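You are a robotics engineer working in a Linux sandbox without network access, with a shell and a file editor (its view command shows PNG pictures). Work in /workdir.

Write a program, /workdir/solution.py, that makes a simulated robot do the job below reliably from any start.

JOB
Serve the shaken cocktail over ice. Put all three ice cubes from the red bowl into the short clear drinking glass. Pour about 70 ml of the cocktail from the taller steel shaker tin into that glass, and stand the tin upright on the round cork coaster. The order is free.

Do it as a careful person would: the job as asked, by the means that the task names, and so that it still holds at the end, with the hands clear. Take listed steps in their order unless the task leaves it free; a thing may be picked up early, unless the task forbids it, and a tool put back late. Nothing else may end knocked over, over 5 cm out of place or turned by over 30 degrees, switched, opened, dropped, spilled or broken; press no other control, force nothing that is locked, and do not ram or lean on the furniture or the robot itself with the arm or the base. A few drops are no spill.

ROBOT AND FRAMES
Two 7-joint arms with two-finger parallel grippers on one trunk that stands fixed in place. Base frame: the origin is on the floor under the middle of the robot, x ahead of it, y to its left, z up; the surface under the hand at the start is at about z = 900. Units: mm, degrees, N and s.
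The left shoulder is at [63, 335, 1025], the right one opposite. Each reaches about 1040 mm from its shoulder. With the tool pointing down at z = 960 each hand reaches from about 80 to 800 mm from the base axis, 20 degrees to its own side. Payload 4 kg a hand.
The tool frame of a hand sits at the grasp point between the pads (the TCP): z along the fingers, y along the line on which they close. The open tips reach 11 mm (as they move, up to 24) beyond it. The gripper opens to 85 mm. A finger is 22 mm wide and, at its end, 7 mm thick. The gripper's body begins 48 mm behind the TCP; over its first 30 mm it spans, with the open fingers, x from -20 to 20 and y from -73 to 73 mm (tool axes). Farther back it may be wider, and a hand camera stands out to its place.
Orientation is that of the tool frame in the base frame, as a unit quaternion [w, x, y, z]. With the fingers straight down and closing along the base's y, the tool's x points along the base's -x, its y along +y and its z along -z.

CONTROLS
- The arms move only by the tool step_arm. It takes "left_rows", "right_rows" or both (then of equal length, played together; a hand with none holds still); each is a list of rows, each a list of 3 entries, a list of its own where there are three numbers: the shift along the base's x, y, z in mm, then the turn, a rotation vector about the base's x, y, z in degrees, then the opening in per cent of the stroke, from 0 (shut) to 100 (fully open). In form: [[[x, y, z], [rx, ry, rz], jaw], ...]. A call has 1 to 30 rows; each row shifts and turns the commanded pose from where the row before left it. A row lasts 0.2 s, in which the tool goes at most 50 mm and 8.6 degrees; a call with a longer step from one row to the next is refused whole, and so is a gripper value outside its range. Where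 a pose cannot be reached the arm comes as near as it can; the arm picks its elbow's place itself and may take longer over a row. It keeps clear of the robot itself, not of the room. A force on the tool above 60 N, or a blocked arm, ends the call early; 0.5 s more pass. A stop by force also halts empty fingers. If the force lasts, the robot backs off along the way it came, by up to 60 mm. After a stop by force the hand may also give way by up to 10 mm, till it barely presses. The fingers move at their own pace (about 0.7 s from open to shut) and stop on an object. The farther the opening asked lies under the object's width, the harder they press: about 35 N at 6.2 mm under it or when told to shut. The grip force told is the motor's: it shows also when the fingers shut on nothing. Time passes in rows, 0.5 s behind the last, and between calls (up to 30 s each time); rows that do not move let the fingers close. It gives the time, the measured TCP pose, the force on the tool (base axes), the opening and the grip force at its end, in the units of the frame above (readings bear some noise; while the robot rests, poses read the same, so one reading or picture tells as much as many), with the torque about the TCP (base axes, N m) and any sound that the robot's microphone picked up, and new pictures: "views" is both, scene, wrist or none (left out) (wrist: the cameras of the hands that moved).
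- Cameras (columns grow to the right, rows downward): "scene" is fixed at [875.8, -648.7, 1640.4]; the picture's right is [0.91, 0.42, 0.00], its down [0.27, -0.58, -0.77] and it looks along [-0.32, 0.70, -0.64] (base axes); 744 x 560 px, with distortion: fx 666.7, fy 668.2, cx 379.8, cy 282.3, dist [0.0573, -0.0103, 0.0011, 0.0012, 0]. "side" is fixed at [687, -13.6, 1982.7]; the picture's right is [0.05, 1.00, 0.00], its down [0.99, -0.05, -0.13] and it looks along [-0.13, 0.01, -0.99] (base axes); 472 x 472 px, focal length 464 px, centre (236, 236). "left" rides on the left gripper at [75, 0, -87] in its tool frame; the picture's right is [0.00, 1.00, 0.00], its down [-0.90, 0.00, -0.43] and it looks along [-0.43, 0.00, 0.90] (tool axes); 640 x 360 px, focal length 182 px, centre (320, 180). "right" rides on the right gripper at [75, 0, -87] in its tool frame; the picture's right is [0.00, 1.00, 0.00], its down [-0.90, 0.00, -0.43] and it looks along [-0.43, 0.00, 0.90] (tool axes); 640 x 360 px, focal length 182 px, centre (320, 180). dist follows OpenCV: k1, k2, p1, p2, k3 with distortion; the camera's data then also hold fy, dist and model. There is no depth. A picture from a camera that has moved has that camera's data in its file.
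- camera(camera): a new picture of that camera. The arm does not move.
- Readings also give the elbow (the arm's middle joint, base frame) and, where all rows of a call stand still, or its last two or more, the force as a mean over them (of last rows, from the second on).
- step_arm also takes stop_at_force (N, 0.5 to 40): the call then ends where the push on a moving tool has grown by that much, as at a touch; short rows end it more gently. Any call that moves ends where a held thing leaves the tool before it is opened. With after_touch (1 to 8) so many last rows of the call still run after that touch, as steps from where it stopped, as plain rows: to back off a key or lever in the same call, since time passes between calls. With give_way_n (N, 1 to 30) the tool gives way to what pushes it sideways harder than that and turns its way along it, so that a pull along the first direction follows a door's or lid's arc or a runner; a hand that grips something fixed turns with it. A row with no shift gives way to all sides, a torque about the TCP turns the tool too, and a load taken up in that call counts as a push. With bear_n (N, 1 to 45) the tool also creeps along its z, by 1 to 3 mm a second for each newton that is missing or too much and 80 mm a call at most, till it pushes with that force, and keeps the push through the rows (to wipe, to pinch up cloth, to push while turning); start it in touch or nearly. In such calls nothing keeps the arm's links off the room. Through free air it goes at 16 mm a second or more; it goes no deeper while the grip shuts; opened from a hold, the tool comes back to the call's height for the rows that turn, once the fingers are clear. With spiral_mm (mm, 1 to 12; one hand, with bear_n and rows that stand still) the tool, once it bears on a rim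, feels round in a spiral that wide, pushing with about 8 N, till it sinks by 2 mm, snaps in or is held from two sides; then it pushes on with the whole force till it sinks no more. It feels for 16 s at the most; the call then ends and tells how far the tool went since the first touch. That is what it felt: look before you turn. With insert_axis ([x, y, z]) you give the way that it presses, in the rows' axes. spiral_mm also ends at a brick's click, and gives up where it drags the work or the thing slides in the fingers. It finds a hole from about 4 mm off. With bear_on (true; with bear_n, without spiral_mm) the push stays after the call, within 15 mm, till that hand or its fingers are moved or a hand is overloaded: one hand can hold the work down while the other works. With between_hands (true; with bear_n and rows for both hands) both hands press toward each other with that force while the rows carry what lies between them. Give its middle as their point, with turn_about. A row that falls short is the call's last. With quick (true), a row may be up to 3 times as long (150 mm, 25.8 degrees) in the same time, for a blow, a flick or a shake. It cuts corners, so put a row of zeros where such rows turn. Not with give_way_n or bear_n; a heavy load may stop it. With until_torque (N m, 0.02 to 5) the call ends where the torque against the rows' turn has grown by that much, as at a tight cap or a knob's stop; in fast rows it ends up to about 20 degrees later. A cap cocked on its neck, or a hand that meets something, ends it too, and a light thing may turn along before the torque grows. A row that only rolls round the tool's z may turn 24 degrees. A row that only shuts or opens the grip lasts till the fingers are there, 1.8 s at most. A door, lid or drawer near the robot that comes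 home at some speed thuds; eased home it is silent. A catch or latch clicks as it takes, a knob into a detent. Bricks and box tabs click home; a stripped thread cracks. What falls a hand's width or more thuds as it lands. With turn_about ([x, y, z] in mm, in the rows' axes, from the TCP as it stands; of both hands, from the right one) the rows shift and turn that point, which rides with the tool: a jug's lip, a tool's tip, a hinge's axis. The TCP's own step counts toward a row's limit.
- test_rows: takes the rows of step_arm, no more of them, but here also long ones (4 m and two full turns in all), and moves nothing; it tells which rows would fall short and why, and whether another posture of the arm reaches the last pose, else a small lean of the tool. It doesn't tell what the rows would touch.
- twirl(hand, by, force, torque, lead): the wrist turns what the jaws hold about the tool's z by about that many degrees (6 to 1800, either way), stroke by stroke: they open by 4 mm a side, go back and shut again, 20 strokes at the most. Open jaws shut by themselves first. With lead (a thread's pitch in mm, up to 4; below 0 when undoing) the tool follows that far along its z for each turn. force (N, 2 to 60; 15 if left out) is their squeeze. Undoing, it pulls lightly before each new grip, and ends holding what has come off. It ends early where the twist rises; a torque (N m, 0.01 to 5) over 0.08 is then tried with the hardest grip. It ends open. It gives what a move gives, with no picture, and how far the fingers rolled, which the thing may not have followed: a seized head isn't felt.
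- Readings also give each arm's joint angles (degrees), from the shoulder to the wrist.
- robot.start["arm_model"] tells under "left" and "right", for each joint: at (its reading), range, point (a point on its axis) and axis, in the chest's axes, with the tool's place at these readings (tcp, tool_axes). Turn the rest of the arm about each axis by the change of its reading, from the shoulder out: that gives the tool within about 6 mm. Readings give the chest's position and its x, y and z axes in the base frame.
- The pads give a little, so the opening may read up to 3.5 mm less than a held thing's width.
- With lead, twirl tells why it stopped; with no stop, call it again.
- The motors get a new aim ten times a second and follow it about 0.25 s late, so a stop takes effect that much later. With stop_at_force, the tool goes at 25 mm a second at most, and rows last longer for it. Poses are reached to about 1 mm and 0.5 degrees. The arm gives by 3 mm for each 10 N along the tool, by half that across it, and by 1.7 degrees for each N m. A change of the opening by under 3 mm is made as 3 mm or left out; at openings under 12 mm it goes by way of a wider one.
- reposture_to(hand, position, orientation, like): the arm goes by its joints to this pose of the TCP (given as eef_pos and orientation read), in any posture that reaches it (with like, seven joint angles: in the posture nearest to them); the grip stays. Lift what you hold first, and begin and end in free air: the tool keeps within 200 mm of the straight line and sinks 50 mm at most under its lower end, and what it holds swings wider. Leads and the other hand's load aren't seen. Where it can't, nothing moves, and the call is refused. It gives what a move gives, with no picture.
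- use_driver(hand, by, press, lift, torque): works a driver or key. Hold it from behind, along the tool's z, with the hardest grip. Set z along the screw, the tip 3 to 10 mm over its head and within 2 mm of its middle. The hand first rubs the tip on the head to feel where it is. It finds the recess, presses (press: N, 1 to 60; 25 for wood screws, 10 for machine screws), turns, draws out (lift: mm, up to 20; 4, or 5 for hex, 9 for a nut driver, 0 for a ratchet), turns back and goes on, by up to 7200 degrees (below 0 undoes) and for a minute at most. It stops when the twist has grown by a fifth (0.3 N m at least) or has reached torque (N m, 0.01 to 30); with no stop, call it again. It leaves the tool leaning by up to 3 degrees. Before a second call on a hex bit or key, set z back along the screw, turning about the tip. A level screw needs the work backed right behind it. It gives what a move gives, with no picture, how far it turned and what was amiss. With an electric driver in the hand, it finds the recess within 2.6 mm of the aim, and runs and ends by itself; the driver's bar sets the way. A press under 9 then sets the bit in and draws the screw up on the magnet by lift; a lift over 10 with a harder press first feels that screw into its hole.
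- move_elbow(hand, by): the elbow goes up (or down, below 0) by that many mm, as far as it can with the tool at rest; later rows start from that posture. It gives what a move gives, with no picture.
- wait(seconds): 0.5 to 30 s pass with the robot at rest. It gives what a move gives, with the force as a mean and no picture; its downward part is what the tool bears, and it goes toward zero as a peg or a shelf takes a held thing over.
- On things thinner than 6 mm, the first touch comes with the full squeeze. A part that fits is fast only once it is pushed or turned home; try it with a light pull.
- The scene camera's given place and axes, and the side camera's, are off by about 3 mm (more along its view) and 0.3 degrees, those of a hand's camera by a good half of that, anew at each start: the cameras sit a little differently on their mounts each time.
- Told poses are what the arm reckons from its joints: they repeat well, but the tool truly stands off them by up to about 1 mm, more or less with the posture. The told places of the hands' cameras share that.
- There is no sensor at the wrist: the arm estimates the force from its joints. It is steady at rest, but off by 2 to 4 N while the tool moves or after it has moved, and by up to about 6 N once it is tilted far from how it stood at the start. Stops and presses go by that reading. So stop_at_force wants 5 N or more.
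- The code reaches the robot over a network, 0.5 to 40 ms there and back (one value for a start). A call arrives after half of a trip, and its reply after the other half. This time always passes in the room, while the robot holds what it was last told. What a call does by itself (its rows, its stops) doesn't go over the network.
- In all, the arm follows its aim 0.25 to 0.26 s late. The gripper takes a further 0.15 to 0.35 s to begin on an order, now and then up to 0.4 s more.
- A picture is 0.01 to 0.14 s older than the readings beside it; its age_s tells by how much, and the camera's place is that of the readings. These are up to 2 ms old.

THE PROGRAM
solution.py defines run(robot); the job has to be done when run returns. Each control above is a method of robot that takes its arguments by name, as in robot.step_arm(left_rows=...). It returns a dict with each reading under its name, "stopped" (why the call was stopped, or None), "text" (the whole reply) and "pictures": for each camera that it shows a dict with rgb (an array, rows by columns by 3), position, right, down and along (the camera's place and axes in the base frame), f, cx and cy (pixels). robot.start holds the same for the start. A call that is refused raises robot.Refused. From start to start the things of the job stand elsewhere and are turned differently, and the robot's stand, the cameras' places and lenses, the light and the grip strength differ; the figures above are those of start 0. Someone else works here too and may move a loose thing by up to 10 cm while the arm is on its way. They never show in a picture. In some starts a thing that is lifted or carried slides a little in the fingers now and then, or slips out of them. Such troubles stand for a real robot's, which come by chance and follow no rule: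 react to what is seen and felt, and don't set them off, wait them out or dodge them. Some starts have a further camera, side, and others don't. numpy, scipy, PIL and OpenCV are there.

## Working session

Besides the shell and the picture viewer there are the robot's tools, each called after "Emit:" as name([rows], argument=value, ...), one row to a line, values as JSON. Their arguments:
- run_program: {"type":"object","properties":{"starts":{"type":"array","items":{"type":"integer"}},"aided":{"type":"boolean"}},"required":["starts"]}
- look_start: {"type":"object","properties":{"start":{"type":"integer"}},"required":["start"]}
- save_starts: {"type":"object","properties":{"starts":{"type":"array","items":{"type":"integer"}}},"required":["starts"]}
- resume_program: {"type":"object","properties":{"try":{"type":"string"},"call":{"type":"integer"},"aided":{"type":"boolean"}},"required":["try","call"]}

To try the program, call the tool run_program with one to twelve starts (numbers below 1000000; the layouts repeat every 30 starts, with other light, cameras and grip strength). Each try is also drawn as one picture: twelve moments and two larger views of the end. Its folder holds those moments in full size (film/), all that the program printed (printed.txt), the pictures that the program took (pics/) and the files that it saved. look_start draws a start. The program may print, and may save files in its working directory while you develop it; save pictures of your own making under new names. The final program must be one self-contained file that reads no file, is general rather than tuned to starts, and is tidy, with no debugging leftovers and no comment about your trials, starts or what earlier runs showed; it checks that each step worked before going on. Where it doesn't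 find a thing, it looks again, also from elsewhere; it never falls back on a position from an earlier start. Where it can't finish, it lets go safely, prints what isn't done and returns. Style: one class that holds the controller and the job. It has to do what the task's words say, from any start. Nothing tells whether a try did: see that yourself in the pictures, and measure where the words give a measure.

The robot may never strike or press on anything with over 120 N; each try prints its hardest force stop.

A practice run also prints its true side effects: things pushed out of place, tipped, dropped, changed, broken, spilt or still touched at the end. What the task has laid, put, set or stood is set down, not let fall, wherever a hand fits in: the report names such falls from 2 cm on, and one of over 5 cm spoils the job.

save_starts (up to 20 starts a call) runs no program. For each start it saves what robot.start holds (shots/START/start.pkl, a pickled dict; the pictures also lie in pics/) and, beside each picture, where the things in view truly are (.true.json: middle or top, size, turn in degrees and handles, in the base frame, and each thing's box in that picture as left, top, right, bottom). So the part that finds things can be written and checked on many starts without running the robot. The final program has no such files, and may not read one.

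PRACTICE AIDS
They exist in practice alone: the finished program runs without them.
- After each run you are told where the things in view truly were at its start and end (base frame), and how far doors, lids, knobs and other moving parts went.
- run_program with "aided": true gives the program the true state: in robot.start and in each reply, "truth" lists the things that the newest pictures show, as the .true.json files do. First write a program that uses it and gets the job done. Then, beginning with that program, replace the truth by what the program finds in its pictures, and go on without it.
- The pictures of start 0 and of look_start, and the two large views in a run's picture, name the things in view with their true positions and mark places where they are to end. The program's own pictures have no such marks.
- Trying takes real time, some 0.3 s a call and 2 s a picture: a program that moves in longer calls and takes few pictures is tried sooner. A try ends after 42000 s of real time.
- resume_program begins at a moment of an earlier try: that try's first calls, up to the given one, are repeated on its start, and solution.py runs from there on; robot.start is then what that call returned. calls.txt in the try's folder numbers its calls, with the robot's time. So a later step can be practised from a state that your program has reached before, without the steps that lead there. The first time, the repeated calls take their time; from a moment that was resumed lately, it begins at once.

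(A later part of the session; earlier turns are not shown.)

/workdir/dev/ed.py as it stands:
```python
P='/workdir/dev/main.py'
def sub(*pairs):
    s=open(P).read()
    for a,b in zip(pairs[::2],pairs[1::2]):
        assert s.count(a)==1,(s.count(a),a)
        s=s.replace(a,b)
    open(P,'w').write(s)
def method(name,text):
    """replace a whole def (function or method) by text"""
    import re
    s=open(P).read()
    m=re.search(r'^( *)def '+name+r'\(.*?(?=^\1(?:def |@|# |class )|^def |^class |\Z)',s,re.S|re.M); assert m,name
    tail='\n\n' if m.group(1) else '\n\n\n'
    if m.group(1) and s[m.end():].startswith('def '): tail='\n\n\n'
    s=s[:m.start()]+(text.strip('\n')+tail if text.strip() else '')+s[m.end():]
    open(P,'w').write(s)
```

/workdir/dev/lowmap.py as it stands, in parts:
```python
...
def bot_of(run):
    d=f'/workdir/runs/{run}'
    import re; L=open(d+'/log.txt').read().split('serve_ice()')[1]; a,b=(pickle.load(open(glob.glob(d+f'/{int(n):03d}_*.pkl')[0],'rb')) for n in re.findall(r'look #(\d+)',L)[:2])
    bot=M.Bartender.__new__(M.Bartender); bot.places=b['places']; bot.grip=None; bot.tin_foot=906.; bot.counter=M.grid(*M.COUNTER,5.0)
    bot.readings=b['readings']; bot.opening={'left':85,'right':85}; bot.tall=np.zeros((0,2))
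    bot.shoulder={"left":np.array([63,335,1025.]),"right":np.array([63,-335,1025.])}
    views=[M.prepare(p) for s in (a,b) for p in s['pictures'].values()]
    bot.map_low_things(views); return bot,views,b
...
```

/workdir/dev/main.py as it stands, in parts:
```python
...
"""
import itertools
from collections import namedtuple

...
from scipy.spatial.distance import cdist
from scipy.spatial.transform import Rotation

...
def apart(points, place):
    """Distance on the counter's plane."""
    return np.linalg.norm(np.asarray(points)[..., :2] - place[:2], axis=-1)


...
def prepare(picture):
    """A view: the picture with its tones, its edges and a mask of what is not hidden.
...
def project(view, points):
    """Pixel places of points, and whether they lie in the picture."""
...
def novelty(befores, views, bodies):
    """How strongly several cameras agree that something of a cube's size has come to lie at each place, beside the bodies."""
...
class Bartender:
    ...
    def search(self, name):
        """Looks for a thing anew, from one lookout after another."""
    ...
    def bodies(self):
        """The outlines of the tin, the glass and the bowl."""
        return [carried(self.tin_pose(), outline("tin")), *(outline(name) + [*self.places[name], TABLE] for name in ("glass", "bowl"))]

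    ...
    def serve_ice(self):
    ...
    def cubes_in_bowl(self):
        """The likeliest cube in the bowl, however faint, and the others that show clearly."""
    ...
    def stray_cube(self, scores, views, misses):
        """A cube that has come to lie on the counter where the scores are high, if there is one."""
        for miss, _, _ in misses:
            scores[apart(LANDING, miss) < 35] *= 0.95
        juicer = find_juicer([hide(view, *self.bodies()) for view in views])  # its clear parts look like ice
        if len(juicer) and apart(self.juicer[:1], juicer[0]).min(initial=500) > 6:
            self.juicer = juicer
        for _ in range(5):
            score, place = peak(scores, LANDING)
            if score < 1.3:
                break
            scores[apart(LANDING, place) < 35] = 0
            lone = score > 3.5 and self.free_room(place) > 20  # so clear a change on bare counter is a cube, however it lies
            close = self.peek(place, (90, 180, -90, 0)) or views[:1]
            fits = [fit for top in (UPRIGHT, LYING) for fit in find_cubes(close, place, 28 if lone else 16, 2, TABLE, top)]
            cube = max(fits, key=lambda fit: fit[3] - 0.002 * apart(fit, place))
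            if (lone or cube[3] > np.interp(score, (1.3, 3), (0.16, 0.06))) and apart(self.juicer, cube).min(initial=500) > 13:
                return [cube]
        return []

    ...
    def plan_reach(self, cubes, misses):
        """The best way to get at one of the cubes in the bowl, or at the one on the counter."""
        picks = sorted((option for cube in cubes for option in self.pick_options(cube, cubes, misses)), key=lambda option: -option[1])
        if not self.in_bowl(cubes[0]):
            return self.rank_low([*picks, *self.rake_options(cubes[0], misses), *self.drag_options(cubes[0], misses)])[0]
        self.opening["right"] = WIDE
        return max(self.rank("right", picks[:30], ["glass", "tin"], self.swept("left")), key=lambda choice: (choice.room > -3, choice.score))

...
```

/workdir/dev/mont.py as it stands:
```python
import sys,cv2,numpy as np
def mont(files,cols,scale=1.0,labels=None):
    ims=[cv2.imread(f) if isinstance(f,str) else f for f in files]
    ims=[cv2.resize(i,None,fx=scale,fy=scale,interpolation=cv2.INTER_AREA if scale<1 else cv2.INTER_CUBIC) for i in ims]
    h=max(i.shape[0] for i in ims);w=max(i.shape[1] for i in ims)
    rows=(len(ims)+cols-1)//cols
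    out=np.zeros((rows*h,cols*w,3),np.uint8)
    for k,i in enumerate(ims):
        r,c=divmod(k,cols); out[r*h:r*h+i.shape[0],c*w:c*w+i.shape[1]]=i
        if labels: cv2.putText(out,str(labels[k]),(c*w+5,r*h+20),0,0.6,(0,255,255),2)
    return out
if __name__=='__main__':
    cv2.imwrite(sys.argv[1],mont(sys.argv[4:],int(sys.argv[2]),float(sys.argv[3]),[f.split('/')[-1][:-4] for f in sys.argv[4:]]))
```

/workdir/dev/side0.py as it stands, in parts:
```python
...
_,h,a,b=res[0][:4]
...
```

```bash
cd /workdir; cat > dev/replay46.py <<'E'
import sys,pickle,glob,re,time; sys.path.insert(0,'/workdir/dev')
import lowmap, main as M; from main import *
np.set_printoptions(suppress=True,precision=2)
def load(run,n): return pickle.load(open(glob.glob(f'/workdir/runs/{run}/{n:03d}_*.pkl')[0],'rb'))
def views(p): return [prepare(v) for v in p['pictures'].values()]
for run,which in (('046_start58',(4,)),('046_start49',(0,7,8)),('046_start116',(0,1,7,8)),('046_start45',(0,3,4))):
    L=open(f'/workdir/runs/{run}/log.txt').read().split('serve_ice()')[1]
    bot,_,b=lowmap.bot_of(run); tidy=views(b); bodies=bot.bodies()
    parts=L.split(' stray_cube(')
    for k in which:
        n=int(re.findall(r"look #(\d+) \('scene'",' '.join(parts[:k+1]))[-1]); now=load(run,n); latest=views(now)
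        body=parts[k+1].split('stray_cube ->')[0]; peeks=[[int(x) for x in re.findall(r'look #(\d+)',s)] for s in body.split('peak in stray_cube')[1:]]
        bot.places=load(run,n+3)['places']; bot.readings=now['readings']
        it=iter(peeks); bot.peek=lambda *a:[views(load(run,i))[0] for i in next(it,[])]
        t=time.process_time(); cubes=bot.stray_cube(novelty(tidy,latest,bodies+bot.bodies()),latest,[])
        print(run,k,cubes,'was',parts[k+1].split('stray_cube ->')[1].split('\n')[0],'juicer',bot.juicer[:36].mean(0)[:2])
        if cubes:
            ch=bot.plan_reach(cubes,[]); print('    ',round(ch.score),round(ch.room),ch.label[1:],(ch.route[-1][:2,3]-ch.route[2][:2,3]).round(),f'{time.process_time()-t:.1f}s')
E
python dev/replay46.py; python -m pyflakes dev/main.py 2>&1 | head
```

```text
046_start58 4 [array([ 627.  , -116.  ,  172.5 ,    0.02])] was  [] juicer [668. -18.]
     -27 12 (np.float64(82.5), 90, 52) [0. 0.] 4.4s
046_start49 0 [array([817.  ,  15.  ,   7.5 ,   0.24])] was  [[817.0, 15.0, 7.5, 0.24]] juicer [720. -18.]
     -166 19 (np.float64(7.5), 56, 68) [-85. 111.] 4.0s
046_start49 7 [array([ 466.  , -289.  ,  135.  ,    0.12])] was  [[622.0, -96.0, 135.0, 0.23]] juicer [746.  -0.]
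     -45 -2 (np.float64(63.0), 90, 52) [0. 0.] 4.2s
046_start49 8 [array([827.  ,  48.  ,  30.  ,   0.11])] was  [[827.0, 45.0, 22.5, 0.06]] juicer [746.  -0.]
     -189 16 (np.float64(45.0), 56, 14) [-106.  106.] 3.8s
046_start116 0 [array([632. , -36. ,  90. ,   0.1])] was  [[622.0, -32.0, 60.0, 0.16]] juicer [722. -16.]
     -87 19 (np.float64(90.0), 90, 52) [0. 0.] 4.3s
046_start116 1 [array([612.  , 124.  ,   0.  ,   0.07])] was  [[619.0, -37.0, 60.0, 0.12]] juicer [712. -38.]
     -122 -8 (np.float64(63.0), 56, 68) [-140.    0.] 4.0s
046_start116 7 [array([766.  ,  12.  , 135.  ,   0.08])] was  [] juicer [708. -54.]
     -131 4 (np.float64(45.0), 72, 14) [-71.  71.] 5.7s
046_start116 8 [array([633.  , -79.  ,   0.  ,   0.11])] was  [] juicer [708. -54.]
     -141 9 (np.float64(-60.0), 72, 14) [ 20. -35.] 5.6s
046_start45 0 [array([ 729.  , -150.  ,  172.5 ,    0.15])] was  [[729.0, -150.0, 172.5, 0.15]] juicer [622. -68.]
     -39 38 (np.float64(-37.5), 72, 14) [-40. -52.] 3.9s
046_start45 3 [array([ 686.  , -185.  ,   30.  ,    0.14])] was  [[673.0, -182.0, 120.0, 0.13]] juicer [622. -68.]
     -11 15 (np.float64(-60.0), 90, 52) [0. 0.] 4.0s
046_start45 4 [array([857.  , -69.  , 150.  ,   0.13])] was  [[857.0, -69.0, 150.0, 0.13]] juicer [622. -68.]
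     -50 29 (np.float64(60.0), 40, 14) [-115. -199.] 3.7s
python3.13: No module named pyflakes
```

```bash
cd /workdir; cat > dev/replay46.py <<'E'
import sys,pickle,glob,re,time; sys.path.insert(0,'/workdir/dev')
import lowmap, main as M; from main import *
np.set_printoptions(suppress=True,precision=2)
def load(run,n): return pickle.load(open(glob.glob(f'/workdir/runs/{run}/{n:03d}_*.pkl')[0],'rb'))
def views(p): return [prepare(v) for v in p['pictures'].values()]
for run,upto in (('046_start58',6),('046_start49',9),('046_start116',9),('046_start45',7)):
    L=open(f'/workdir/runs/{run}/log.txt').read().split('serve_ice()')[1].split('\n')
    bot,_,b=lowmap.bot_of(run); latest=None; stirred=0; lost=False; event=None; k=0; misses=[]; truth=''
    for i,l in enumerate(L):
        if 'TRUE' in l: truth=l.split('TRUE')[1]
        if 'grip_cube ->' in l: event='lost' if 'True' in l or was_stray else None
        if 'deliver_cube -> True' in l: event=None; misses=[]
        if ' cubes_in_bowl(' in l: was_stray=False
        m=re.search(r"look #(\d+) \('scene'",l)
        if m:
            n=int(m.group(1)); now=load(run,n); bot.places=now['places']; bot.readings=now['readings']; before,latest=latest,views(now)
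            if event: lost,stirred=True,np.maximum(stirred,novelty(before,latest,bot.bodies()))
            event=None
            if not lost: tidy,bodies=latest,bot.bodies()
        if ' stray_cube(' in l:
            j=next(j for j in range(i,len(L)) if 'stray_cube ->' in L[j]); body='\n'.join(L[i:j]); was=L[j].split('->')[1]; was_stray=len(was)>5
            rec=[(np.array(eval(re.search(r'\[[\d.]+,(\[.*?\])',s).group(1))),[int(x) for x in re.findall(r'look #(\d+)',s)]) for s in body.split('peak in stray_cube')[1:]]
            bot.places=load(run,n+3)['places']
            def peek(place,_):
                p,looks=min(rec,key=lambda r:apart(r[0],place)); 
                if apart(p,place)>25: print('    (no close views of',place,')'); return []
                return [views(load(run,i))[0] for i in looks]
            bot.peek=peek
            cubes=bot.stray_cube(np.minimum(stirred,novelty(tidy,latest,bodies+bot.bodies())),latest,misses)
            plan=''
            if cubes: ch=bot.plan_reach(cubes,misses); plan=(round(ch.score),round(ch.room),[float(x) for x in ch.label[1:]],(ch.route[-1][:2,3]-ch.route[2][:2,3]).round()); misses.append(ch.label[:3])
            print(run,k,cubes[0] if cubes else None,'was',was,plan); k+=1
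            if k>=upto: break
E
python dev/replay46.py
```

```text
046_start58 0 [853.   -85.   112.5    0.18] was  [[853.0, -85.0, 112.5, 0.18]] (-68, 25, [52.5, 40.0, 14.0], array([ -91., -119.]))
046_start58 1 [ 772.  -190.    97.5    0.1] was  [[772.0, -190.0, 97.5, 0.1]] (-38, 21, [67.5, 56.0, 14.0], array([ -57., -139.]))
046_start58 2 [ 723.   -314.    120.      0.15] was  [[723.0, -314.0, 120.0, 0.15]] (-15, 6, [-60.0, 90.0, 52.0], array([0., 0.]))
046_start58 3 [ 706.   -177.     97.5     0.09] was  [[706.0, -177.0, 97.5, 0.09]] (-55, 0, [7.5, 90.0, 52.0], array([0., 0.]))
046_start58 4 [808.   -39.    90.     0.03] was  [] (-79, 18, [60.0, 56.0, 14.0], array([-115., -199.]))
046_start58 5 [810.    -7.    30.     0.02] was  [] (-101, 28, [21.0, 56.0, 68.0], array([ -57., -213.]))
046_start49 0 [817.    15.     7.5    0.24] was  [[817.0, 15.0, 7.5, 0.24]] (-166, 19, [7.5, 56.0, 68.0], array([-85., 111.]))
046_start49 1 [806.    42.   127.5    0.13] was  [[814.0, 37.0, 30.0, 0.06]] (-150, 29, [52.5, 56.0, 14.0], array([-182.,  140.]))
046_start49 2 [818.    43.   120.     0.11] was  [[818.0, 43.0, 120.0, 0.11]] (-171, 25, [45.0, 56.0, 14.0], array([-106.,  106.]))
046_start49 3 [829.    24.     0.     0.11] was  [[829.0, 24.0, 0.0, 0.11]] (-223, 10, [0.0, 56.0, 14.0], array([   0., -150.]))
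046_start49 4 [831.    23.   112.5    0.09] was  [[831.0, 23.0, 112.5, 0.09]] (-226, 20, [22.5, 56.0, 14.0], array([-57., 139.]))
046_start49 5 [626.   -93.   127.5    0.16] was  [[626.0, -93.0, 127.5, 0.16]] (-157, 3, [-67.5, 56.0, 14.0], array([37., 15.]))
046_start49 6 [621.   -95.   135.     0.27] was  [[621.0, -95.0, 135.0, 0.27]] (-27, 4, [45.0, 90.0, 52.0], array([0., 0.]))
046_start49 7 [622.   -96.   135.     0.23] was  [[622.0, -96.0, 135.0, 0.23]] (-15, 12, [-45.0, 90.0, 52.0], array([0., 0.]))
046_start49 8 [827.    45.    22.5    0.06] was  [[827.0, 45.0, 22.5, 0.06]] (-202, 15, [22.5, 56.0, 14.0], array([-38.,  92.]))
046_start116 0 [622.   -32.    60.     0.16] was  [[622.0, -32.0, 60.0, 0.16]] (-33, 28, [60.0, 90.0, 52.0], array([0., 0.]))
046_start116 1 [619.   -37.    60.     0.12] was  [[619.0, -37.0, 60.0, 0.12]] (-41, 16, [-30.0, 90.0, 52.0], array([0., 0.]))
046_start116 2 [616.   -35.    60.     0.12] was  [[616.0, -35.0, 60.0, 0.12]] (-68, 2, [-3.0, 90.0, 68.0], array([-28.,  48.]))
046_start116 3 [614.   -35.    75.     0.13] was  [[614.0, -35.0, 75.0, 0.13]] (-85, 22, [75.0, 90.0, 52.0], array([0., 0.]))
046_start116 4 [613.  -35.   67.5   0.1] was  [[613.0, -35.0, 67.5, 0.1]] (-93, 5, [-4.5, 90.0, 52.0], array([0., 0.]))
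046_start116 5 [613.   -34.    67.5    0.11] was  [[613.0, -34.0, 67.5, 0.11]] (-99, 20, [49.5, 90.0, 52.0], array([0., 0.]))
046_start116 6 [613.   -34.    67.5    0.13] was  [[613.0, -34.0, 67.5, 0.13]] (-99, 5, [22.5, 90.0, 68.0], array([-44.,  33.]))
046_start116 7 None was  [] 
    (no close views of [784. -51.] )
046_start116 8 None was  [] 
046_start45 0 [ 729.   -150.    172.5     0.15] was  [[729.0, -150.0, 172.5, 0.15]] (-39, 38, [-37.5, 72.0, 14.0], array([-40., -52.]))
046_start45 1 [ 717.   -207.      0.      0.13] was  [[717.0, -207.0, 0.0, 0.13]] (-25, 0, [0.0, 90.0, 52.0], array([0., 0.]))
046_start45 2 [ 703.   -234.      0.      0.13] was  [[703.0, -234.0, 0.0, 0.13]] (-5, 13, [0.0, 90.0, 52.0], array([0., 0.]))
046_start45 3 [ 673.   -182.    120.      0.13] was  [[673.0, -182.0, 120.0, 0.13]] (-20, 10, [-60.0, 90.0, 52.0], array([0., 0.]))
046_start45 4 [857.   -69.   150.     0.13] was  [[857.0, -69.0, 150.0, 0.13]] (-50, 29, [60.0, 40.0, 14.0], array([-115., -199.]))
046_start45 5 [ 751.   -252.    142.5     0.19] was  [[751.0, -252.0, 142.5, 0.19]] (-23, 49, [37.5, 72.0, 14.0], array([-52., -40.]))
046_start45 6 [ 703.   -283.     37.5     0.19] was  [[703.0, -283.0, 37.5, 0.19]] (3, 18, [37.5, 90.0, 52.0], array([0., 0.]))
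```

```bash
cd /workdir; python - <<'E'
import sys; sys.path.insert(0,'dev')
from ed import *
sub('fit[3] - 0.002 * apart(fit, place)','fit[3] - 0.003 * apart(fit, place)')
import ast,re,builtins,symtable
s=open('dev/main.py').read(); t=ast.parse(s)
defs=[n.name for n in ast.walk(t) if isinstance(n,(ast.FunctionDef,ast.ClassDef))]
glob=[x.id for n in t.body if isinstance(n,ast.Assign) for tg in n.targets for x in ast.walk(tg) if isinstance(x,ast.Name)]
print('unused',[n for n in defs+glob if len(re.findall(r'\b'+n+r'\b',s))<2])
attrs={n.attr for n in ast.walk(t) if isinstance(n,ast.Attribute) and isinstance(n.value,ast.Name) and n.value.id=='self'}
stored={n.attr for n in ast.walk(t) if isinstance(n,ast.Attribute) and isinstance(n.value,ast.Name) and n.value.id=='self' and isinstance(n.ctx,ast.Store)}
print('undefined attrs',attrs-stored-set(defs))
known=set(defs+glob+dir(builtins)+['itertools','namedtuple','cv2','np','cdist','Rotation'])
def walk(tb):
    for y in tb.get_symbols():
        if y.is_global() and y.is_referenced() and y.get_name() not in known: print('undefined',tb.get_name(),y.get_name())
        if tb.get_type()=='function' and y.is_local() and not y.is_referenced() and y.get_name() not in('_','self') and not any(y.get_name() in [z.get_name() for z in c.get_symbols()] for c in tb.get_children()): print('unused local',tb.get_name(),y.get_name())
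    for c in tb.get_children(): walk(c)
walk(symtable.symtable(s,'m','exec'))
print(max(map(len,s.split('\n'))))
E
python dev/replay46.py 2>&1 | cut -c1-95 | awk 'NR<=8 || /start45/'; cp dev/main.py dev/main_047.py; cp dev/main.py solution.py
```

```text
unused ['run', '__init__']
undefined attrs set()
unused local genexpr .0
unused local passage grasp
unused local passage heading
unused local genexpr .0
unused local genexpr .0
unused local genexpr .0
unused local genexpr .0
unused local genexpr .0
unused local bareness plane
unused local bareness counter
unused local find_juicer middle
unused local find_juicer angle
unused local genexpr .0
unused local genexpr .0
unused local drink_level yellow
unused local glass_change place
unused local glass_change inside
unused local genexpr .0
unused local genexpr .0
unused local rows jaw
unused local genexpr .0
unused local genexpr .0
unused local genexpr .0
unused local genexpr .0
unused local genexpr .0
unused local coaster_view corners
unused local put_on_coaster coming
unused local genexpr .0
unused local stray_cube close
unused local genexpr .0
unused local beside_vessels places
unused local genexpr .0
unused local genexpr .0
unused local genexpr .0
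unused local genexpr .0
unused local deliver_cube fingers
158
046_start58 0 [853.   -85.   112.5    0.18] was  [[853.0, -85.0, 112.5, 0.18]] (-68, 25, [52.5,
046_start58 1 [ 772.  -190.    97.5    0.1] was  [[772.0, -190.0, 97.5, 0.1]] (-38, 21, [67.5, 
046_start58 2 [ 723.   -314.    120.      0.15] was  [[723.0, -314.0, 120.0, 0.15]] (-15, 6, [-
046_start58 3 [ 706.   -177.     97.5     0.09] was  [[706.0, -177.0, 97.5, 0.09]] (-55, 0, [7.
046_start58 4 [810.    -7.    30.    -0.01] was  [] (-100, 31, [21.0, 56.0, 68.0], array([ -57.
046_start58 5 [810.    -7.    30.     0.02] was  [] (-114, 28, [0.0, 56.0, 14.0], array([   0.,
046_start49 0 [817.    15.     7.5    0.24] was  [[817.0, 15.0, 7.5, 0.24]] (-166, 19, [7.5, 56
046_start49 1 [806.    42.   127.5    0.13] was  [[814.0, 37.0, 30.0, 0.06]] (-150, 29, [52.5, 
046_start45 0 [ 729.   -150.    172.5     0.15] was  [[729.0, -150.0, 172.5, 0.15]] (-39, 38, [
046_start45 1 [ 717.   -207.      0.      0.13] was  [[717.0, -207.0, 0.0, 0.13]] (-25, 0, [0.0
046_start45 2 [ 703.   -234.      0.      0.13] was  [[703.0, -234.0, 0.0, 0.13]] (-5, 13, [0.0
046_start45 3 [ 673.   -182.    120.      0.13] was  [[673.0, -182.0, 120.0, 0.13]] (-20, 10, [
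046_start45 4 [857.   -69.   150.     0.13] was  [[857.0, -69.0, 150.0, 0.13]] (-50, 29, [60.0,
046_start45 5 [ 751.   -252.    142.5     0.19] was  [[751.0, -252.0, 142.5, 0.19]] (-23, 49, [
046_start45 6 [ 703.   -283.     37.5     0.19] was  [[703.0, -283.0, 37.5, 0.19]] (3, 18, [37.
```

```bash
cd /workdir; cmp solution.py dev/main_047.py && echo same; ls runs | tail -3
```

```text
same
046_start45
046_start49
046_start58
```

Emit:
run_program(starts=[949279,303892,721136,640257,81343,671708])

```text
start 949279: the program ran to its end; ended at 263 s after 226 calls; force stops 0; side effects: none; picture: runs/047_start949279/film.png
truly, at the start (base frame, mm): ice cube middle [629.0, -200.0, 916.0], turned 90.0 degrees; cocktail glass middle [878.0, 89.0, 958.0], turned 133.0 degrees; ice cube middle [658.0, -197.0, 916.0], turned 90.0 degrees; ice cube middle [598.0, -200.0, 917.0], turned 90.0 degrees; large shaker tin middle [388.0, 144.0, 989.0], turned 4.0 degrees; coaster middle [749.0, 241.0, 903.0], turned 0.0 degrees; black pestle middle [407.0, -378.0, 946.0], turned 123.0 degrees; rosemary sprig middle [391.0, -393.0, 934.0], turned 117.0 degrees; cocktail strainer middle [507.0, -65.0, 908.0], turned 116.0 degrees; white mortar middle [416.0, -394.0, 925.0], turned 90.0 degrees; rosemary sprig middle [453.0, 314.0, 904.0], turned -30.0 degrees; rosemary sprig middle [508.0, 299.0, 909.0], turned -11.0 degrees; rosemary sprig middle [464.0, 359.0, 922.0], turned 166.0 degrees; red ice bowl middle [628.0, -197.0, 948.0], turned 90.0 degrees; rosemary sprig middle [508.0, 357.0, 922.0], turned -100.0 degrees; rosemary sprig middle [448.0, 364.0, 904.0], turned -53.0 degrees
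truly, at the end (base frame, mm): cocktail glass middle [878.0, 90.0, 958.0], turned 133.0 degrees; ice cube middle [878.0, 89.0, 954.0], turned -15.0 degrees; large shaker tin middle [747.0, 239.0, 995.0], turned -21.0 degrees; coaster middle [749.0, 241.0, 903.0], turned 0.0 degrees; red ice bowl middle [628.0, -197.0, 948.0], turned 90.0 degrees; twist-off cap middle [562.0, 578.0, 1124.0], turned 74.0 degrees; black pestle middle [407.0, -378.0, 946.0], turned 123.0 degrees; cocktail strainer middle [507.0, -65.0, 908.0], turned 116.0 degrees; rosemary sprig middle [391.0, -393.0, 934.0], turned 117.0 degrees; white mortar middle [416.0, -394.0, 925.0], turned 90.0 degrees; wooden muddler middle [580.0, -383.0, 921.0], turned -86.0 degrees; twist-off cap middle [544.0, 674.0, 1124.0], turned 42.0 degrees; whiskey bottle middle [603.0, 480.0, 1058.0], turned 68.0 degrees; syrup bottle middle [461.0, 546.0, 997.0], turned 70.0 degrees; stripped rosemary stalk middle [715.0, -135.0, 901.0], turned -115.0 degrees; small shaker tin middle [513.0, -532.0, 970.0], turned 90.0 degrees

start 303892: the program ran to its end; ended at 305 s after 271 calls; force stops 0; side effects: spilled 6 ml or g; something was spilt; picture: runs/047_start303892/film.png
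truly, at the start (base frame, mm): ice cube middle [529.0, -250.0, 916.0], turned 90.0 degrees; cocktail glass middle [761.0, -3.0, 958.0], turned 172.0 degrees; ice cube middle [558.0, -247.0, 916.0], turned 90.0 degrees; ice cube middle [498.0, -250.0, 917.0], turned 90.0 degrees; large shaker tin middle [341.0, 86.0, 989.0], turned -108.0 degrees; coaster middle [837.0, 161.0, 903.0], turned 131.0 degrees; cocktail strainer middle [407.0, -116.0, 908.0], turned 116.0 degrees; red ice bowl middle [528.0, -247.0, 948.0], turned 90.0 degrees; rosemary sprig middle [408.0, 249.0, 909.0], turned -11.0 degrees; rosemary sprig middle [353.0, 264.0, 904.0], turned -30.0 degrees; rosemary sprig middle [408.0, 307.0, 922.0], turned -100.0 degrees; black pestle middle [307.0, -428.0, 946.0], turned 123.0 degrees; rosemary sprig middle [364.0, 309.0, 922.0], turned 166.0 degrees; rosemary sprig middle [291.0, -443.0, 934.0], turned 117.0 degrees; rosemary sprig middle [386.0, 308.0, 913.0], turned 175.0 degrees; rosemary sprig middle [390.0, 303.0, 904.0], turned -54.0 degrees
truly, at the end (base frame, mm): cocktail glass middle [758.0, -2.0, 958.0], turned 171.0 degrees; ice cube middle [747.0, -9.0, 951.0], turned 122.0 degrees; large shaker tin middle [836.0, 162.0, 995.0], turned -157.0 degrees; coaster middle [837.0, 161.0, 903.0], turned 131.0 degrees; twist-off cap middle [462.0, 528.0, 1124.0], turned 74.0 degrees; red ice bowl middle [529.0, -247.0, 948.0], turned 90.0 degrees; cocktail strainer middle [407.0, -116.0, 908.0], turned 116.0 degrees; twist-off cap middle [444.0, 624.0, 1124.0], turned 42.0 degrees; whiskey bottle middle [503.0, 430.0, 1058.0], turned 68.0 degrees; stripped rosemary stalk middle [615.0, -185.0, 901.0], turned -115.0 degrees; glass citrus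 juicer middle [603.0, -60.0, 941.0], turned 174.0 degrees; wooden muddler middle [480.0, -433.0, 921.0], turned -86.0 degrees; black pestle middle [307.0, -428.0, 946.0], turned 123.0 degrees; cream soda bottle middle [462.0, 528.0, 1012.0], turned 74.0 degrees; syrup bottle middle [361.0, 496.0, 997.0], turned 70.0 degrees; white mortar middle [316.0, -444.0, 925.0], turned 90.0 degrees

start 721136: the program ran to its end; ended at 256 s after 226 calls; force stops 0; side effects: none; picture: runs/047_start721136/film.png
truly, at the start (base frame, mm): ice cube middle [629.0, -200.0, 916.0], turned 90.0 degrees; cocktail glass middle [622.0, 144.0, 958.0], turned 91.0 degrees; ice cube middle [658.0, -197.0, 916.0], turned 90.0 degrees; ice cube middle [598.0, -200.0, 917.0], turned 90.0 degrees; large shaker tin middle [468.0, 187.0, 989.0], turned 169.0 degrees; coaster middle [895.0, 231.0, 903.0], turned -180.0 degrees; cocktail strainer middle [507.0, -65.0, 908.0], turned 116.0 degrees; black pestle middle [407.0, -378.0, 946.0], turned 123.0 degrees; rosemary sprig middle [391.0, -393.0, 934.0], turned 117.0 degrees; rosemary sprig middle [453.0, 314.0, 904.0], turned -30.0 degrees; rosemary sprig middle [508.0, 299.0, 909.0], turned -11.0 degrees; rosemary sprig middle [464.0, 359.0, 922.0], turned 166.0 degrees; red ice bowl middle [628.0, -197.0, 948.0], turned 90.0 degrees; white mortar middle [416.0, -394.0, 925.0], turned 90.0 degrees; rosemary sprig middle [448.0, 364.0, 904.0], turned -53.0 degrees; rosemary sprig middle [508.0, 357.0, 922.0], turned -100.0 degrees
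truly, at the end (base frame, mm): cocktail glass middle [621.0, 143.0, 958.0], turned 92.0 degrees; ice cube middle [625.0, 132.0, 959.0], turned 106.0 degrees; large shaker tin middle [889.0, 229.0, 995.0], turned 158.0 degrees; coaster middle [895.0, 231.0, 903.0], turned -180.0 degrees; red ice bowl middle [628.0, -200.0, 948.0], turned 90.0 degrees; twist-off cap middle [562.0, 578.0, 1124.0], turned 74.0 degrees; black pestle middle [407.0, -378.0, 946.0], turned 123.0 degrees; cocktail strainer middle [507.0, -65.0, 908.0], turned 116.0 degrees; rosemary sprig middle [391.0, -393.0, 934.0], turned 117.0 degrees; white mortar middle [416.0, -394.0, 925.0], turned 90.0 degrees; wooden muddler middle [580.0, -383.0, 921.0], turned -86.0 degrees; twist-off cap middle [544.0, 674.0, 1124.0], turned 42.0 degrees; whiskey bottle middle [603.0, 480.0, 1058.0], turned 68.0 degrees; syrup bottle middle [461.0, 546.0, 997.0], turned 70.0 degrees; stripped rosemary stalk middle [715.0, -135.0, 901.0], turned -115.0 degrees; small shaker tin middle [513.0, -532.0, 970.0], turned 90.0 degrees

start 640257: the program ran to its end; ended at 267 s after 236 calls; force stops 0; side effects: none; picture: runs/047_start640257/film.png
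truly, at the start (base frame, mm): ice cube middle [529.0, -250.0, 916.0], turned 90.0 degrees; cocktail glass middle [614.0, 159.0, 958.0], turned -149.0 degrees; ice cube middle [558.0, -247.0, 916.0], turned 90.0 degrees; ice cube middle [498.0, -250.0, 917.0], turned 90.0 degrees; large shaker tin middle [461.0, 131.0, 989.0], turned 1.0 degrees; coaster middle [752.0, 203.0, 903.0], turned -58.0 degrees; rosemary sprig middle [408.0, 249.0, 909.0], turned -11.0 degrees; rosemary sprig middle [353.0, 264.0, 904.0], turned -30.0 degrees; cocktail strainer middle [407.0, -116.0, 908.0], turned 116.0 degrees; rosemary sprig middle [408.0, 307.0, 922.0], turned -100.0 degrees; rosemary sprig middle [364.0, 308.0, 922.0], turned 166.0 degrees; rosemary sprig middle [387.0, 307.0, 913.0], turned 175.0 degrees; rosemary sprig middle [390.0, 303.0, 904.0], turned -54.0 degrees; red ice bowl middle [528.0, -247.0, 948.0], turned 90.0 degrees; rosemary sprig middle [348.0, 314.0, 904.0], turned -53.0 degrees; rosemary sprig middle [434.0, 297.0, 904.0], turned -55.0 degrees
truly, at the end (base frame, mm): cocktail glass middle [614.0, 159.0, 958.0], turned -149.0 degrees; ice cube middle [623.0, 152.0, 960.0], turned 89.0 degrees; large shaker tin middle [759.0, 204.0, 995.0], turned 11.0 degrees; coaster middle [752.0, 203.0, 903.0], turned -58.0 degrees; twist-off cap middle [462.0, 528.0, 1124.0], turned 74.0 degrees; red ice bowl middle [530.0, -245.0, 948.0], turned 89.0 degrees; cocktail strainer middle [407.0, -116.0, 908.0], turned 116.0 degrees; twist-off cap middle [444.0, 624.0, 1124.0], turned 42.0 degrees; whiskey bottle middle [504.0, 430.0, 1058.0], turned 68.0 degrees; stripped rosemary stalk middle [615.0, -185.0, 901.0], turned -115.0 degrees; glass citrus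 juicer middle [603.0, -61.0, 941.0], turned 174.0 degrees; wooden muddler middle [480.0, -433.0, 921.0], turned -86.0 degrees; black pestle middle [307.0, -428.0, 946.0], turned 123.0 degrees; cream soda bottle middle [462.0, 528.0, 1012.0], turned 74.0 degrees; rosemary sprig middle [291.0, -443.0, 934.0], turned 117.0 degrees; syrup bottle middle [361.0, 496.0, 997.0], turned 70.0 degrees

start 81343: the program ran to its end; ended at 423 s after 345 calls; force stops 0; side effects: none; picture: runs/047_start81343/film.png
truly, at the start (base frame, mm): ice cube middle [629.0, -300.0, 916.0], turned 90.0 degrees; cocktail glass middle [644.0, 131.0, 958.0], turned -78.0 degrees; ice cube middle [658.0, -297.0, 916.0], turned 90.0 degrees; ice cube middle [598.0, -300.0, 917.0], turned 90.0 degrees; large shaker tin middle [410.0, 74.0, 989.0], turned -167.0 degrees; coaster middle [892.0, 92.0, 903.0], turned 86.0 degrees; rosemary sprig middle [453.0, 214.0, 904.0], turned -30.0 degrees; rosemary sprig middle [464.0, 258.0, 922.0], turned 166.0 degrees; rosemary sprig middle [508.0, 199.0, 909.0], turned -11.0 degrees; rosemary sprig middle [448.0, 264.0, 904.0], turned -53.0 degrees; rosemary sprig middle [508.0, 257.0, 922.0], turned -100.0 degrees; rosemary sprig middle [487.0, 257.0, 913.0], turned 175.0 degrees; rosemary sprig middle [490.0, 253.0, 904.0], turned -54.0 degrees; rosemary sprig middle [482.0, 282.0, 911.0], turned 174.0 degrees; cocktail strainer middle [507.0, -166.0, 908.0], turned 116.0 degrees; rosemary sprig middle [534.0, 247.0, 904.0], turned -55.0 degrees
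truly, at the end (base frame, mm): cocktail glass middle [644.0, 131.0, 958.0], turned -78.0 degrees; ice cube middle [633.0, 123.0, 953.0], turned -136.0 degrees; large shaker tin middle [891.0, 92.0, 995.0], turned 168.0 degrees; coaster middle [892.0, 92.0, 903.0], turned 86.0 degrees; twist-off cap middle [562.0, 478.0, 1124.0], turned 74.0 degrees; twist-off cap middle [544.0, 574.0, 1124.0], turned 42.0 degrees; cocktail strainer middle [507.0, -166.0, 908.0], turned 116.0 degrees; red ice bowl middle [627.0, -298.0, 948.0], turned 90.0 degrees; whiskey bottle middle [604.0, 380.0, 1058.0], turned 68.0 degrees; syrup bottle middle [461.0, 446.0, 997.0], turned 70.0 degrees; black pestle middle [407.0, -478.0, 946.0], turned 123.0 degrees; rosemary sprig middle [391.0, -493.0, 934.0], turned 117.0 degrees; glass citrus juicer middle [703.0, -111.0, 941.0], turned 174.0 degrees; cream soda bottle middle [562.0, 478.0, 1012.0], turned 74.0 degrees; stripped rosemary stalk middle [715.0, -235.0, 901.0], turned -115.0 degrees; white mortar middle [416.0, -494.0, 925.0], turned 90.0 degrees

start 671708: the program ran to its end; ended at 279 s after 251 calls; force stops 0; side effects: none; picture: runs/047_start671708/film.png
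truly, at the start (base frame, mm): ice cube middle [629.0, -300.0, 916.0], turned 90.0 degrees; cocktail glass middle [647.0, 137.0, 958.0], turned -150.0 degrees; ice cube middle [658.0, -297.0, 916.0], turned 90.0 degrees; ice cube middle [598.0, -300.0, 917.0], turned 90.0 degrees; large shaker tin middle [509.0, 83.0, 989.0], turned -97.0 degrees; coaster middle [820.0, 111.0, 903.0], turned 31.0 degrees; rosemary sprig middle [464.0, 259.0, 922.0], turned 166.0 degrees; rosemary sprig middle [453.0, 214.0, 904.0], turned -30.0 degrees; cocktail strainer middle [507.0, -165.0, 908.0], turned 116.0 degrees; rosemary sprig middle [448.0, 264.0, 904.0], turned -53.0 degrees; rosemary sprig middle [486.0, 258.0, 913.0], turned 175.0 degrees; rosemary sprig middle [508.0, 257.0, 922.0], turned -100.0 degrees; rosemary sprig middle [508.0, 199.0, 909.0], turned -11.0 degrees; rosemary sprig middle [482.0, 282.0, 911.0], turned 174.0 degrees; rosemary sprig middle [490.0, 254.0, 904.0], turned -54.0 degrees; rosemary sprig middle [458.0, 308.0, 904.0], turned 0.0 degrees
truly, at the end (base frame, mm): ice cube middle [656.0, 144.0, 945.0], turned 119.0 degrees; cocktail glass middle [645.0, 138.0, 958.0], turned -150.0 degrees; ice cube middle [632.0, 131.0, 959.0], turned 112.0 degrees; large shaker tin middle [832.0, 116.0, 995.0], turned -101.0 degrees; coaster middle [820.0, 111.0, 903.0], turned 31.0 degrees; twist-off cap middle [562.0, 478.0, 1124.0], turned 74.0 degrees; twist-off cap middle [544.0, 574.0, 1124.0], turned 42.0 degrees; cocktail strainer middle [507.0, -165.0, 908.0], turned 116.0 degrees; red ice bowl middle [628.0, -297.0, 948.0], turned 90.0 degrees; whiskey bottle middle [603.0, 380.0, 1058.0], turned 68.0 degrees; syrup bottle middle [461.0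, 446.0, 997.0], turned 70.0 degrees; black pestle middle [407.0, -478.0, 946.0], turned 123.0 degrees; rosemary sprig middle [391.0, -493.0, 934.0], turned 117.0 degrees; glass citrus juicer middle [703.0, -110.0, 941.0], turned 174.0 degrees; cream soda bottle middle [562.0, 478.0, 1012.0], turned 74.0 degrees; stripped rosemary stalk middle [715.0, -235.0, 901.0], turned -115.0 degrees
```

```bash
cd /workdir; tail -n2 runs/047_*/printed.txt; python dev/verify.py 047_start949279:878,90,628,-197,749,241 047_start303892:761,-3,529,-247,837,161 047_start721136:621,143,628,-200,895,231 047_start640257:614,159,530,-245,752,203 047_start81343:644,131,627,-298,892,92 047_start671708:647,137,628,-297,820,111
```

```text
==> runs/047_start303892/printed.txt <==

==> runs/047_start640257/printed.txt <==

==> runs/047_start671708/printed.txt <==

==> runs/047_start721136/printed.txt <==

==> runs/047_start81343/printed.txt <==

==> runs/047_start949279/printed.txt <==
047_start949279 rim [879.  91.] levels [0, 0, 0, 0, 0, 0, 0, 0, 16, 36, 63, 61, 61, 61, 69, 71, 71, 71]
047_start303892 rim [760.   -3.5] levels [0, 0, 0, 0, 0, 0, 0, 0, 0, 29, 39, 57, 55, 55, 55, 73, 66, 66, 68, 76, 69, 69, 69]
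047_start721136 rim [621.5 145. ] levels [0, 0, 0, 0, 0, 0, 0, 0, 19, 37, 55, 57, 57, 57, 75, 64, 63, 68, 78, 69, 63, 68]
047_start640257 rim [613.5 163. ] levels [0, 0, 0, 0, 0, 0, 0, 0, 14, 44, 57, 53, 52, 53, 63, 57, 59, 57, 76, 69, 69, 69]
047_start81343 rim [642.5 132. ] levels [0, 0, 0, 0, 0, 0, 0, 0, 0, 26, 39, 52, 52, 51, 52, 68, 66, 59, 66, 69, 61, 66, 66, 75, 68, 71, 69]
047_start671708 rim [646.5 137. ] levels [0, 0, 0, 0, 0, 0, 0, 0, 15, 41, 56, 52, 51, 51, 61, 56, 57, 57, 71, 68, 69, 68]
```

View /workdir/view/a.png

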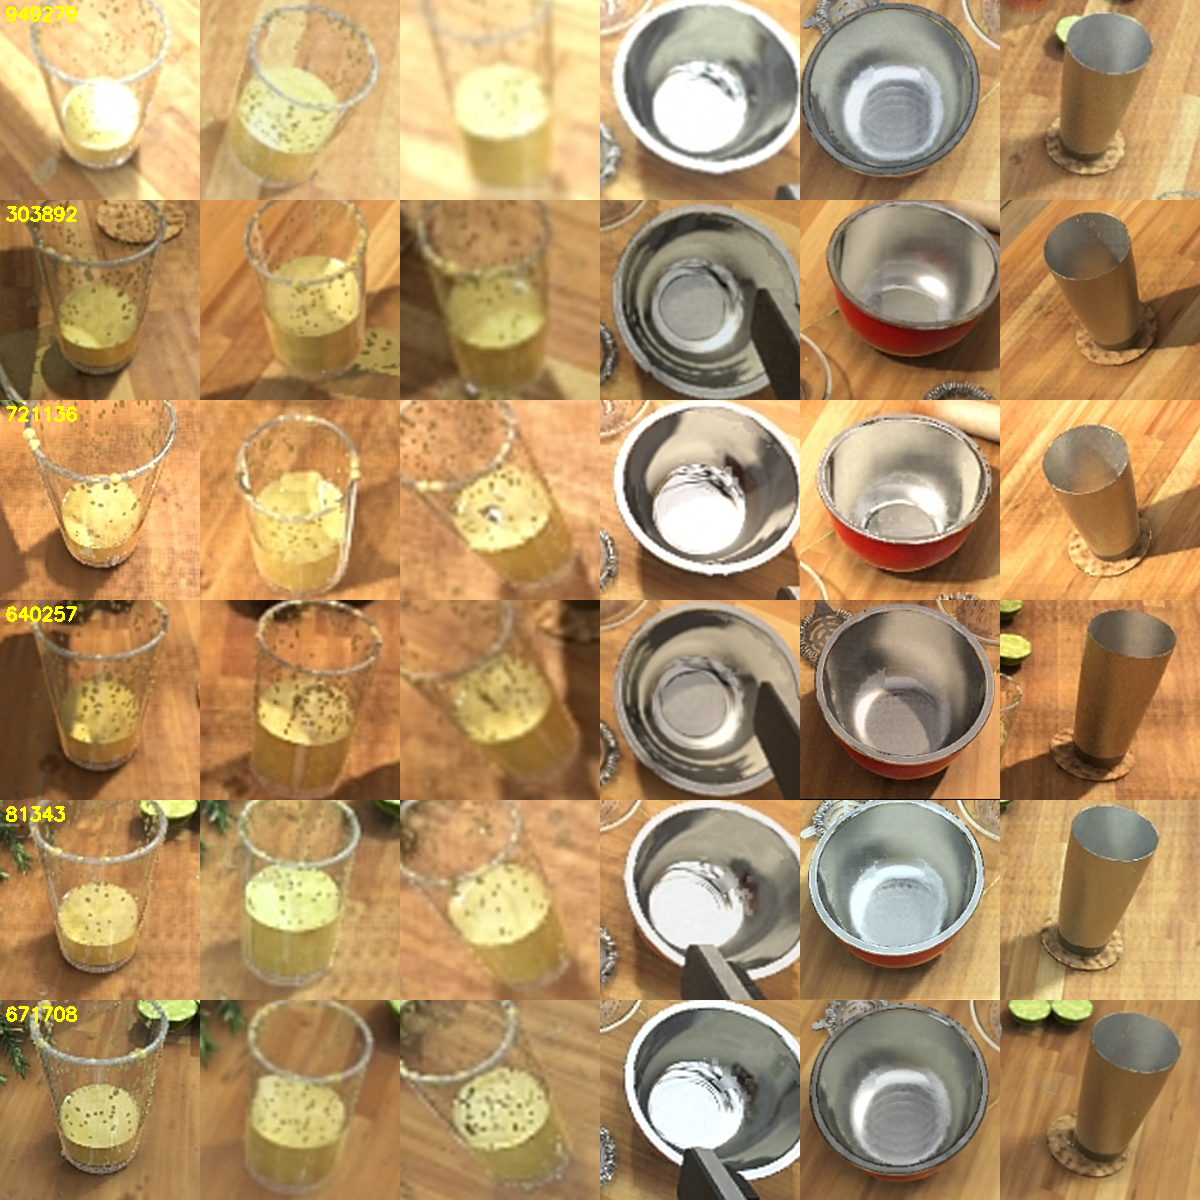

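View /workdir/runs/047_start303892/film.png

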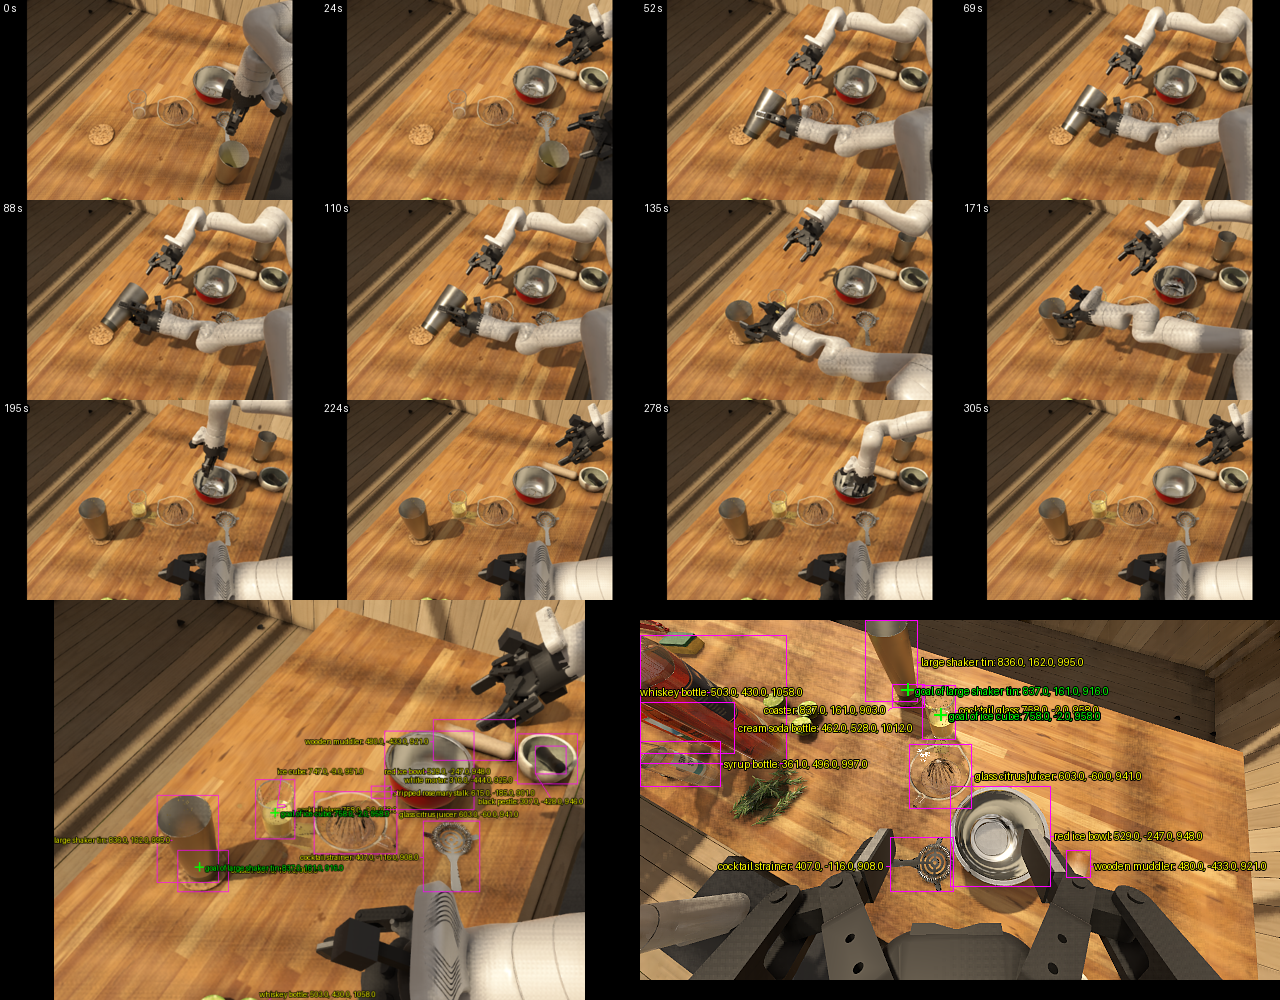

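```bash
cd /workdir; cat > dev/pourfilm.py <<'E'
import sys,glob,json,cv2,numpy as np; sys.path.insert(0,'/workdir/dev')
import main as M; from mont import mont
def load(f):
    j=json.load(open(f[:-4]+'.json')); v={k:(np.array(x,float) if isinstance(x,list) else x) for k,x in j.items()}
    v['rgb']=cv2.imread(f)[...,::-1].copy(); return M.prepare(v)
run=sys.argv[1]; g=np.array(sys.argv[2].split(','),float); F=sorted(glob.glob(f'/workdir/runs/{run}/pics/*.png'))
first=[i for i,f in enumerate(F) if f.endswith('scene.png')][1]
R=[(f,load(f)) for f in F[:first] if f.endswith('right.png')]
P=np.array([v['position'] for _,v in R]); same=(np.linalg.norm(P[:,None]-P,axis=2)<3); group=[R[i] for i in np.nonzero(same[same.sum(1).argmax()])[0]]
ims=[];lab=[]
for k in map(int,sys.argv[3].split(',')):
    f,v=group[k]; u,w,_=M.project(v,np.array([[*g,985.]])); s=2.3
    im=cv2.warpAffine(v['rgb'][...,::-1],np.array([[s,0,160-u[0]*s],[0,s,200-w[0]*s]]),(320,400),flags=cv2.INTER_CUBIC)
    ims.append((255*(im/255.)**0.7).astype(np.uint8)); lab.append(f'{k} '+f.split('/')[-1][:3])
print(group[0][1]['position'],group[0][1]['along'])
cv2.imwrite('/workdir/view/a.png',mont(ims,4,1,lab))
E
python dev/pourfilm.py 047_start303892 761,-3 2,7,8,9,10,11,15,19; sed -n 18,100p runs/047_start303892/calls.txt | cut -c1-110
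```

```text
[ 731.8 -169.9 1126.7] [ 0.1142  0.6321 -0.7664]
18 33.2 s test_rows
19 33.2 s test_rows
20 33.2 s test_rows
21 33.2 s test_rows
22 33.2 s test_rows
23 33.7 s test_rows
24 34.1 s test_rows
25 34.5 s test_rows
26 34.9 s test_rows
27 35.2 s test_rows
28 38.2 s step_arm
29 38.2 s camera
30 38.5 s test_rows
31 38.5 s test_rows
32 38.5 s test_rows
33 38.5 s test_rows
34 38.6 s test_rows
35 38.6 s test_rows
36 38.8 s test_rows
37 39.0 s test_rows
38 39.2 s test_rows
39 39.4 s test_rows
40 39.6 s test_rows
41 41.3 s step_arm
42 41.3 s camera
43 45.6 s step_arm
44 49.0 s step_arm
45 49.0 s camera
46 49.3 s camera
47 52.2 s step_arm
48 52.2 s camera
49 55.2 s step_arm
50 57.7 s wait
51 57.7 s camera
52 59.0 s step_arm
53 61.5 s wait
54 61.6 s camera
55 62.9 s step_arm
56 65.4 s wait
57 65.4 s camera
58 66.5 s step_arm
59 69.0 s wait
60 69.1 s camera
61 71.0 s step_arm
62 73.5 s wait
63 73.5 s camera
64 74.6 s step_arm
65 77.1 s wait
66 77.1 s camera
67 78.3 s step_arm
68 80.8 s wait
69 80.8 s camera
70 81.8 s step_arm
71 84.3 s wait
72 84.3 s camera
73 85.2 s step_arm
74 87.7 s wait
75 87.7 s camera
76 88.9 s step_arm
77 90.9 s wait
78 90.9 s camera
79 92.0 s wait
80 92.0 s camera
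81 93.0 s wait
82 93.0 s camera
83 95.8 s step_arm
84 98.2 s wait
85 98.2 s camera
86 99.3 s step_arm
87 101.3 s wait
88 101.4 s camera
89 102.4 s wait
90 102.4 s camera
91 103.5 s wait
92 103.5 s camera
93 106.0 s step_arm
94 107.1 s wait
95 107.1 s camera
96 108.3 s step_arm
97 110.3 s wait
98 110.3 s camera
99 111.4 s wait
100 111.4 s camera
```

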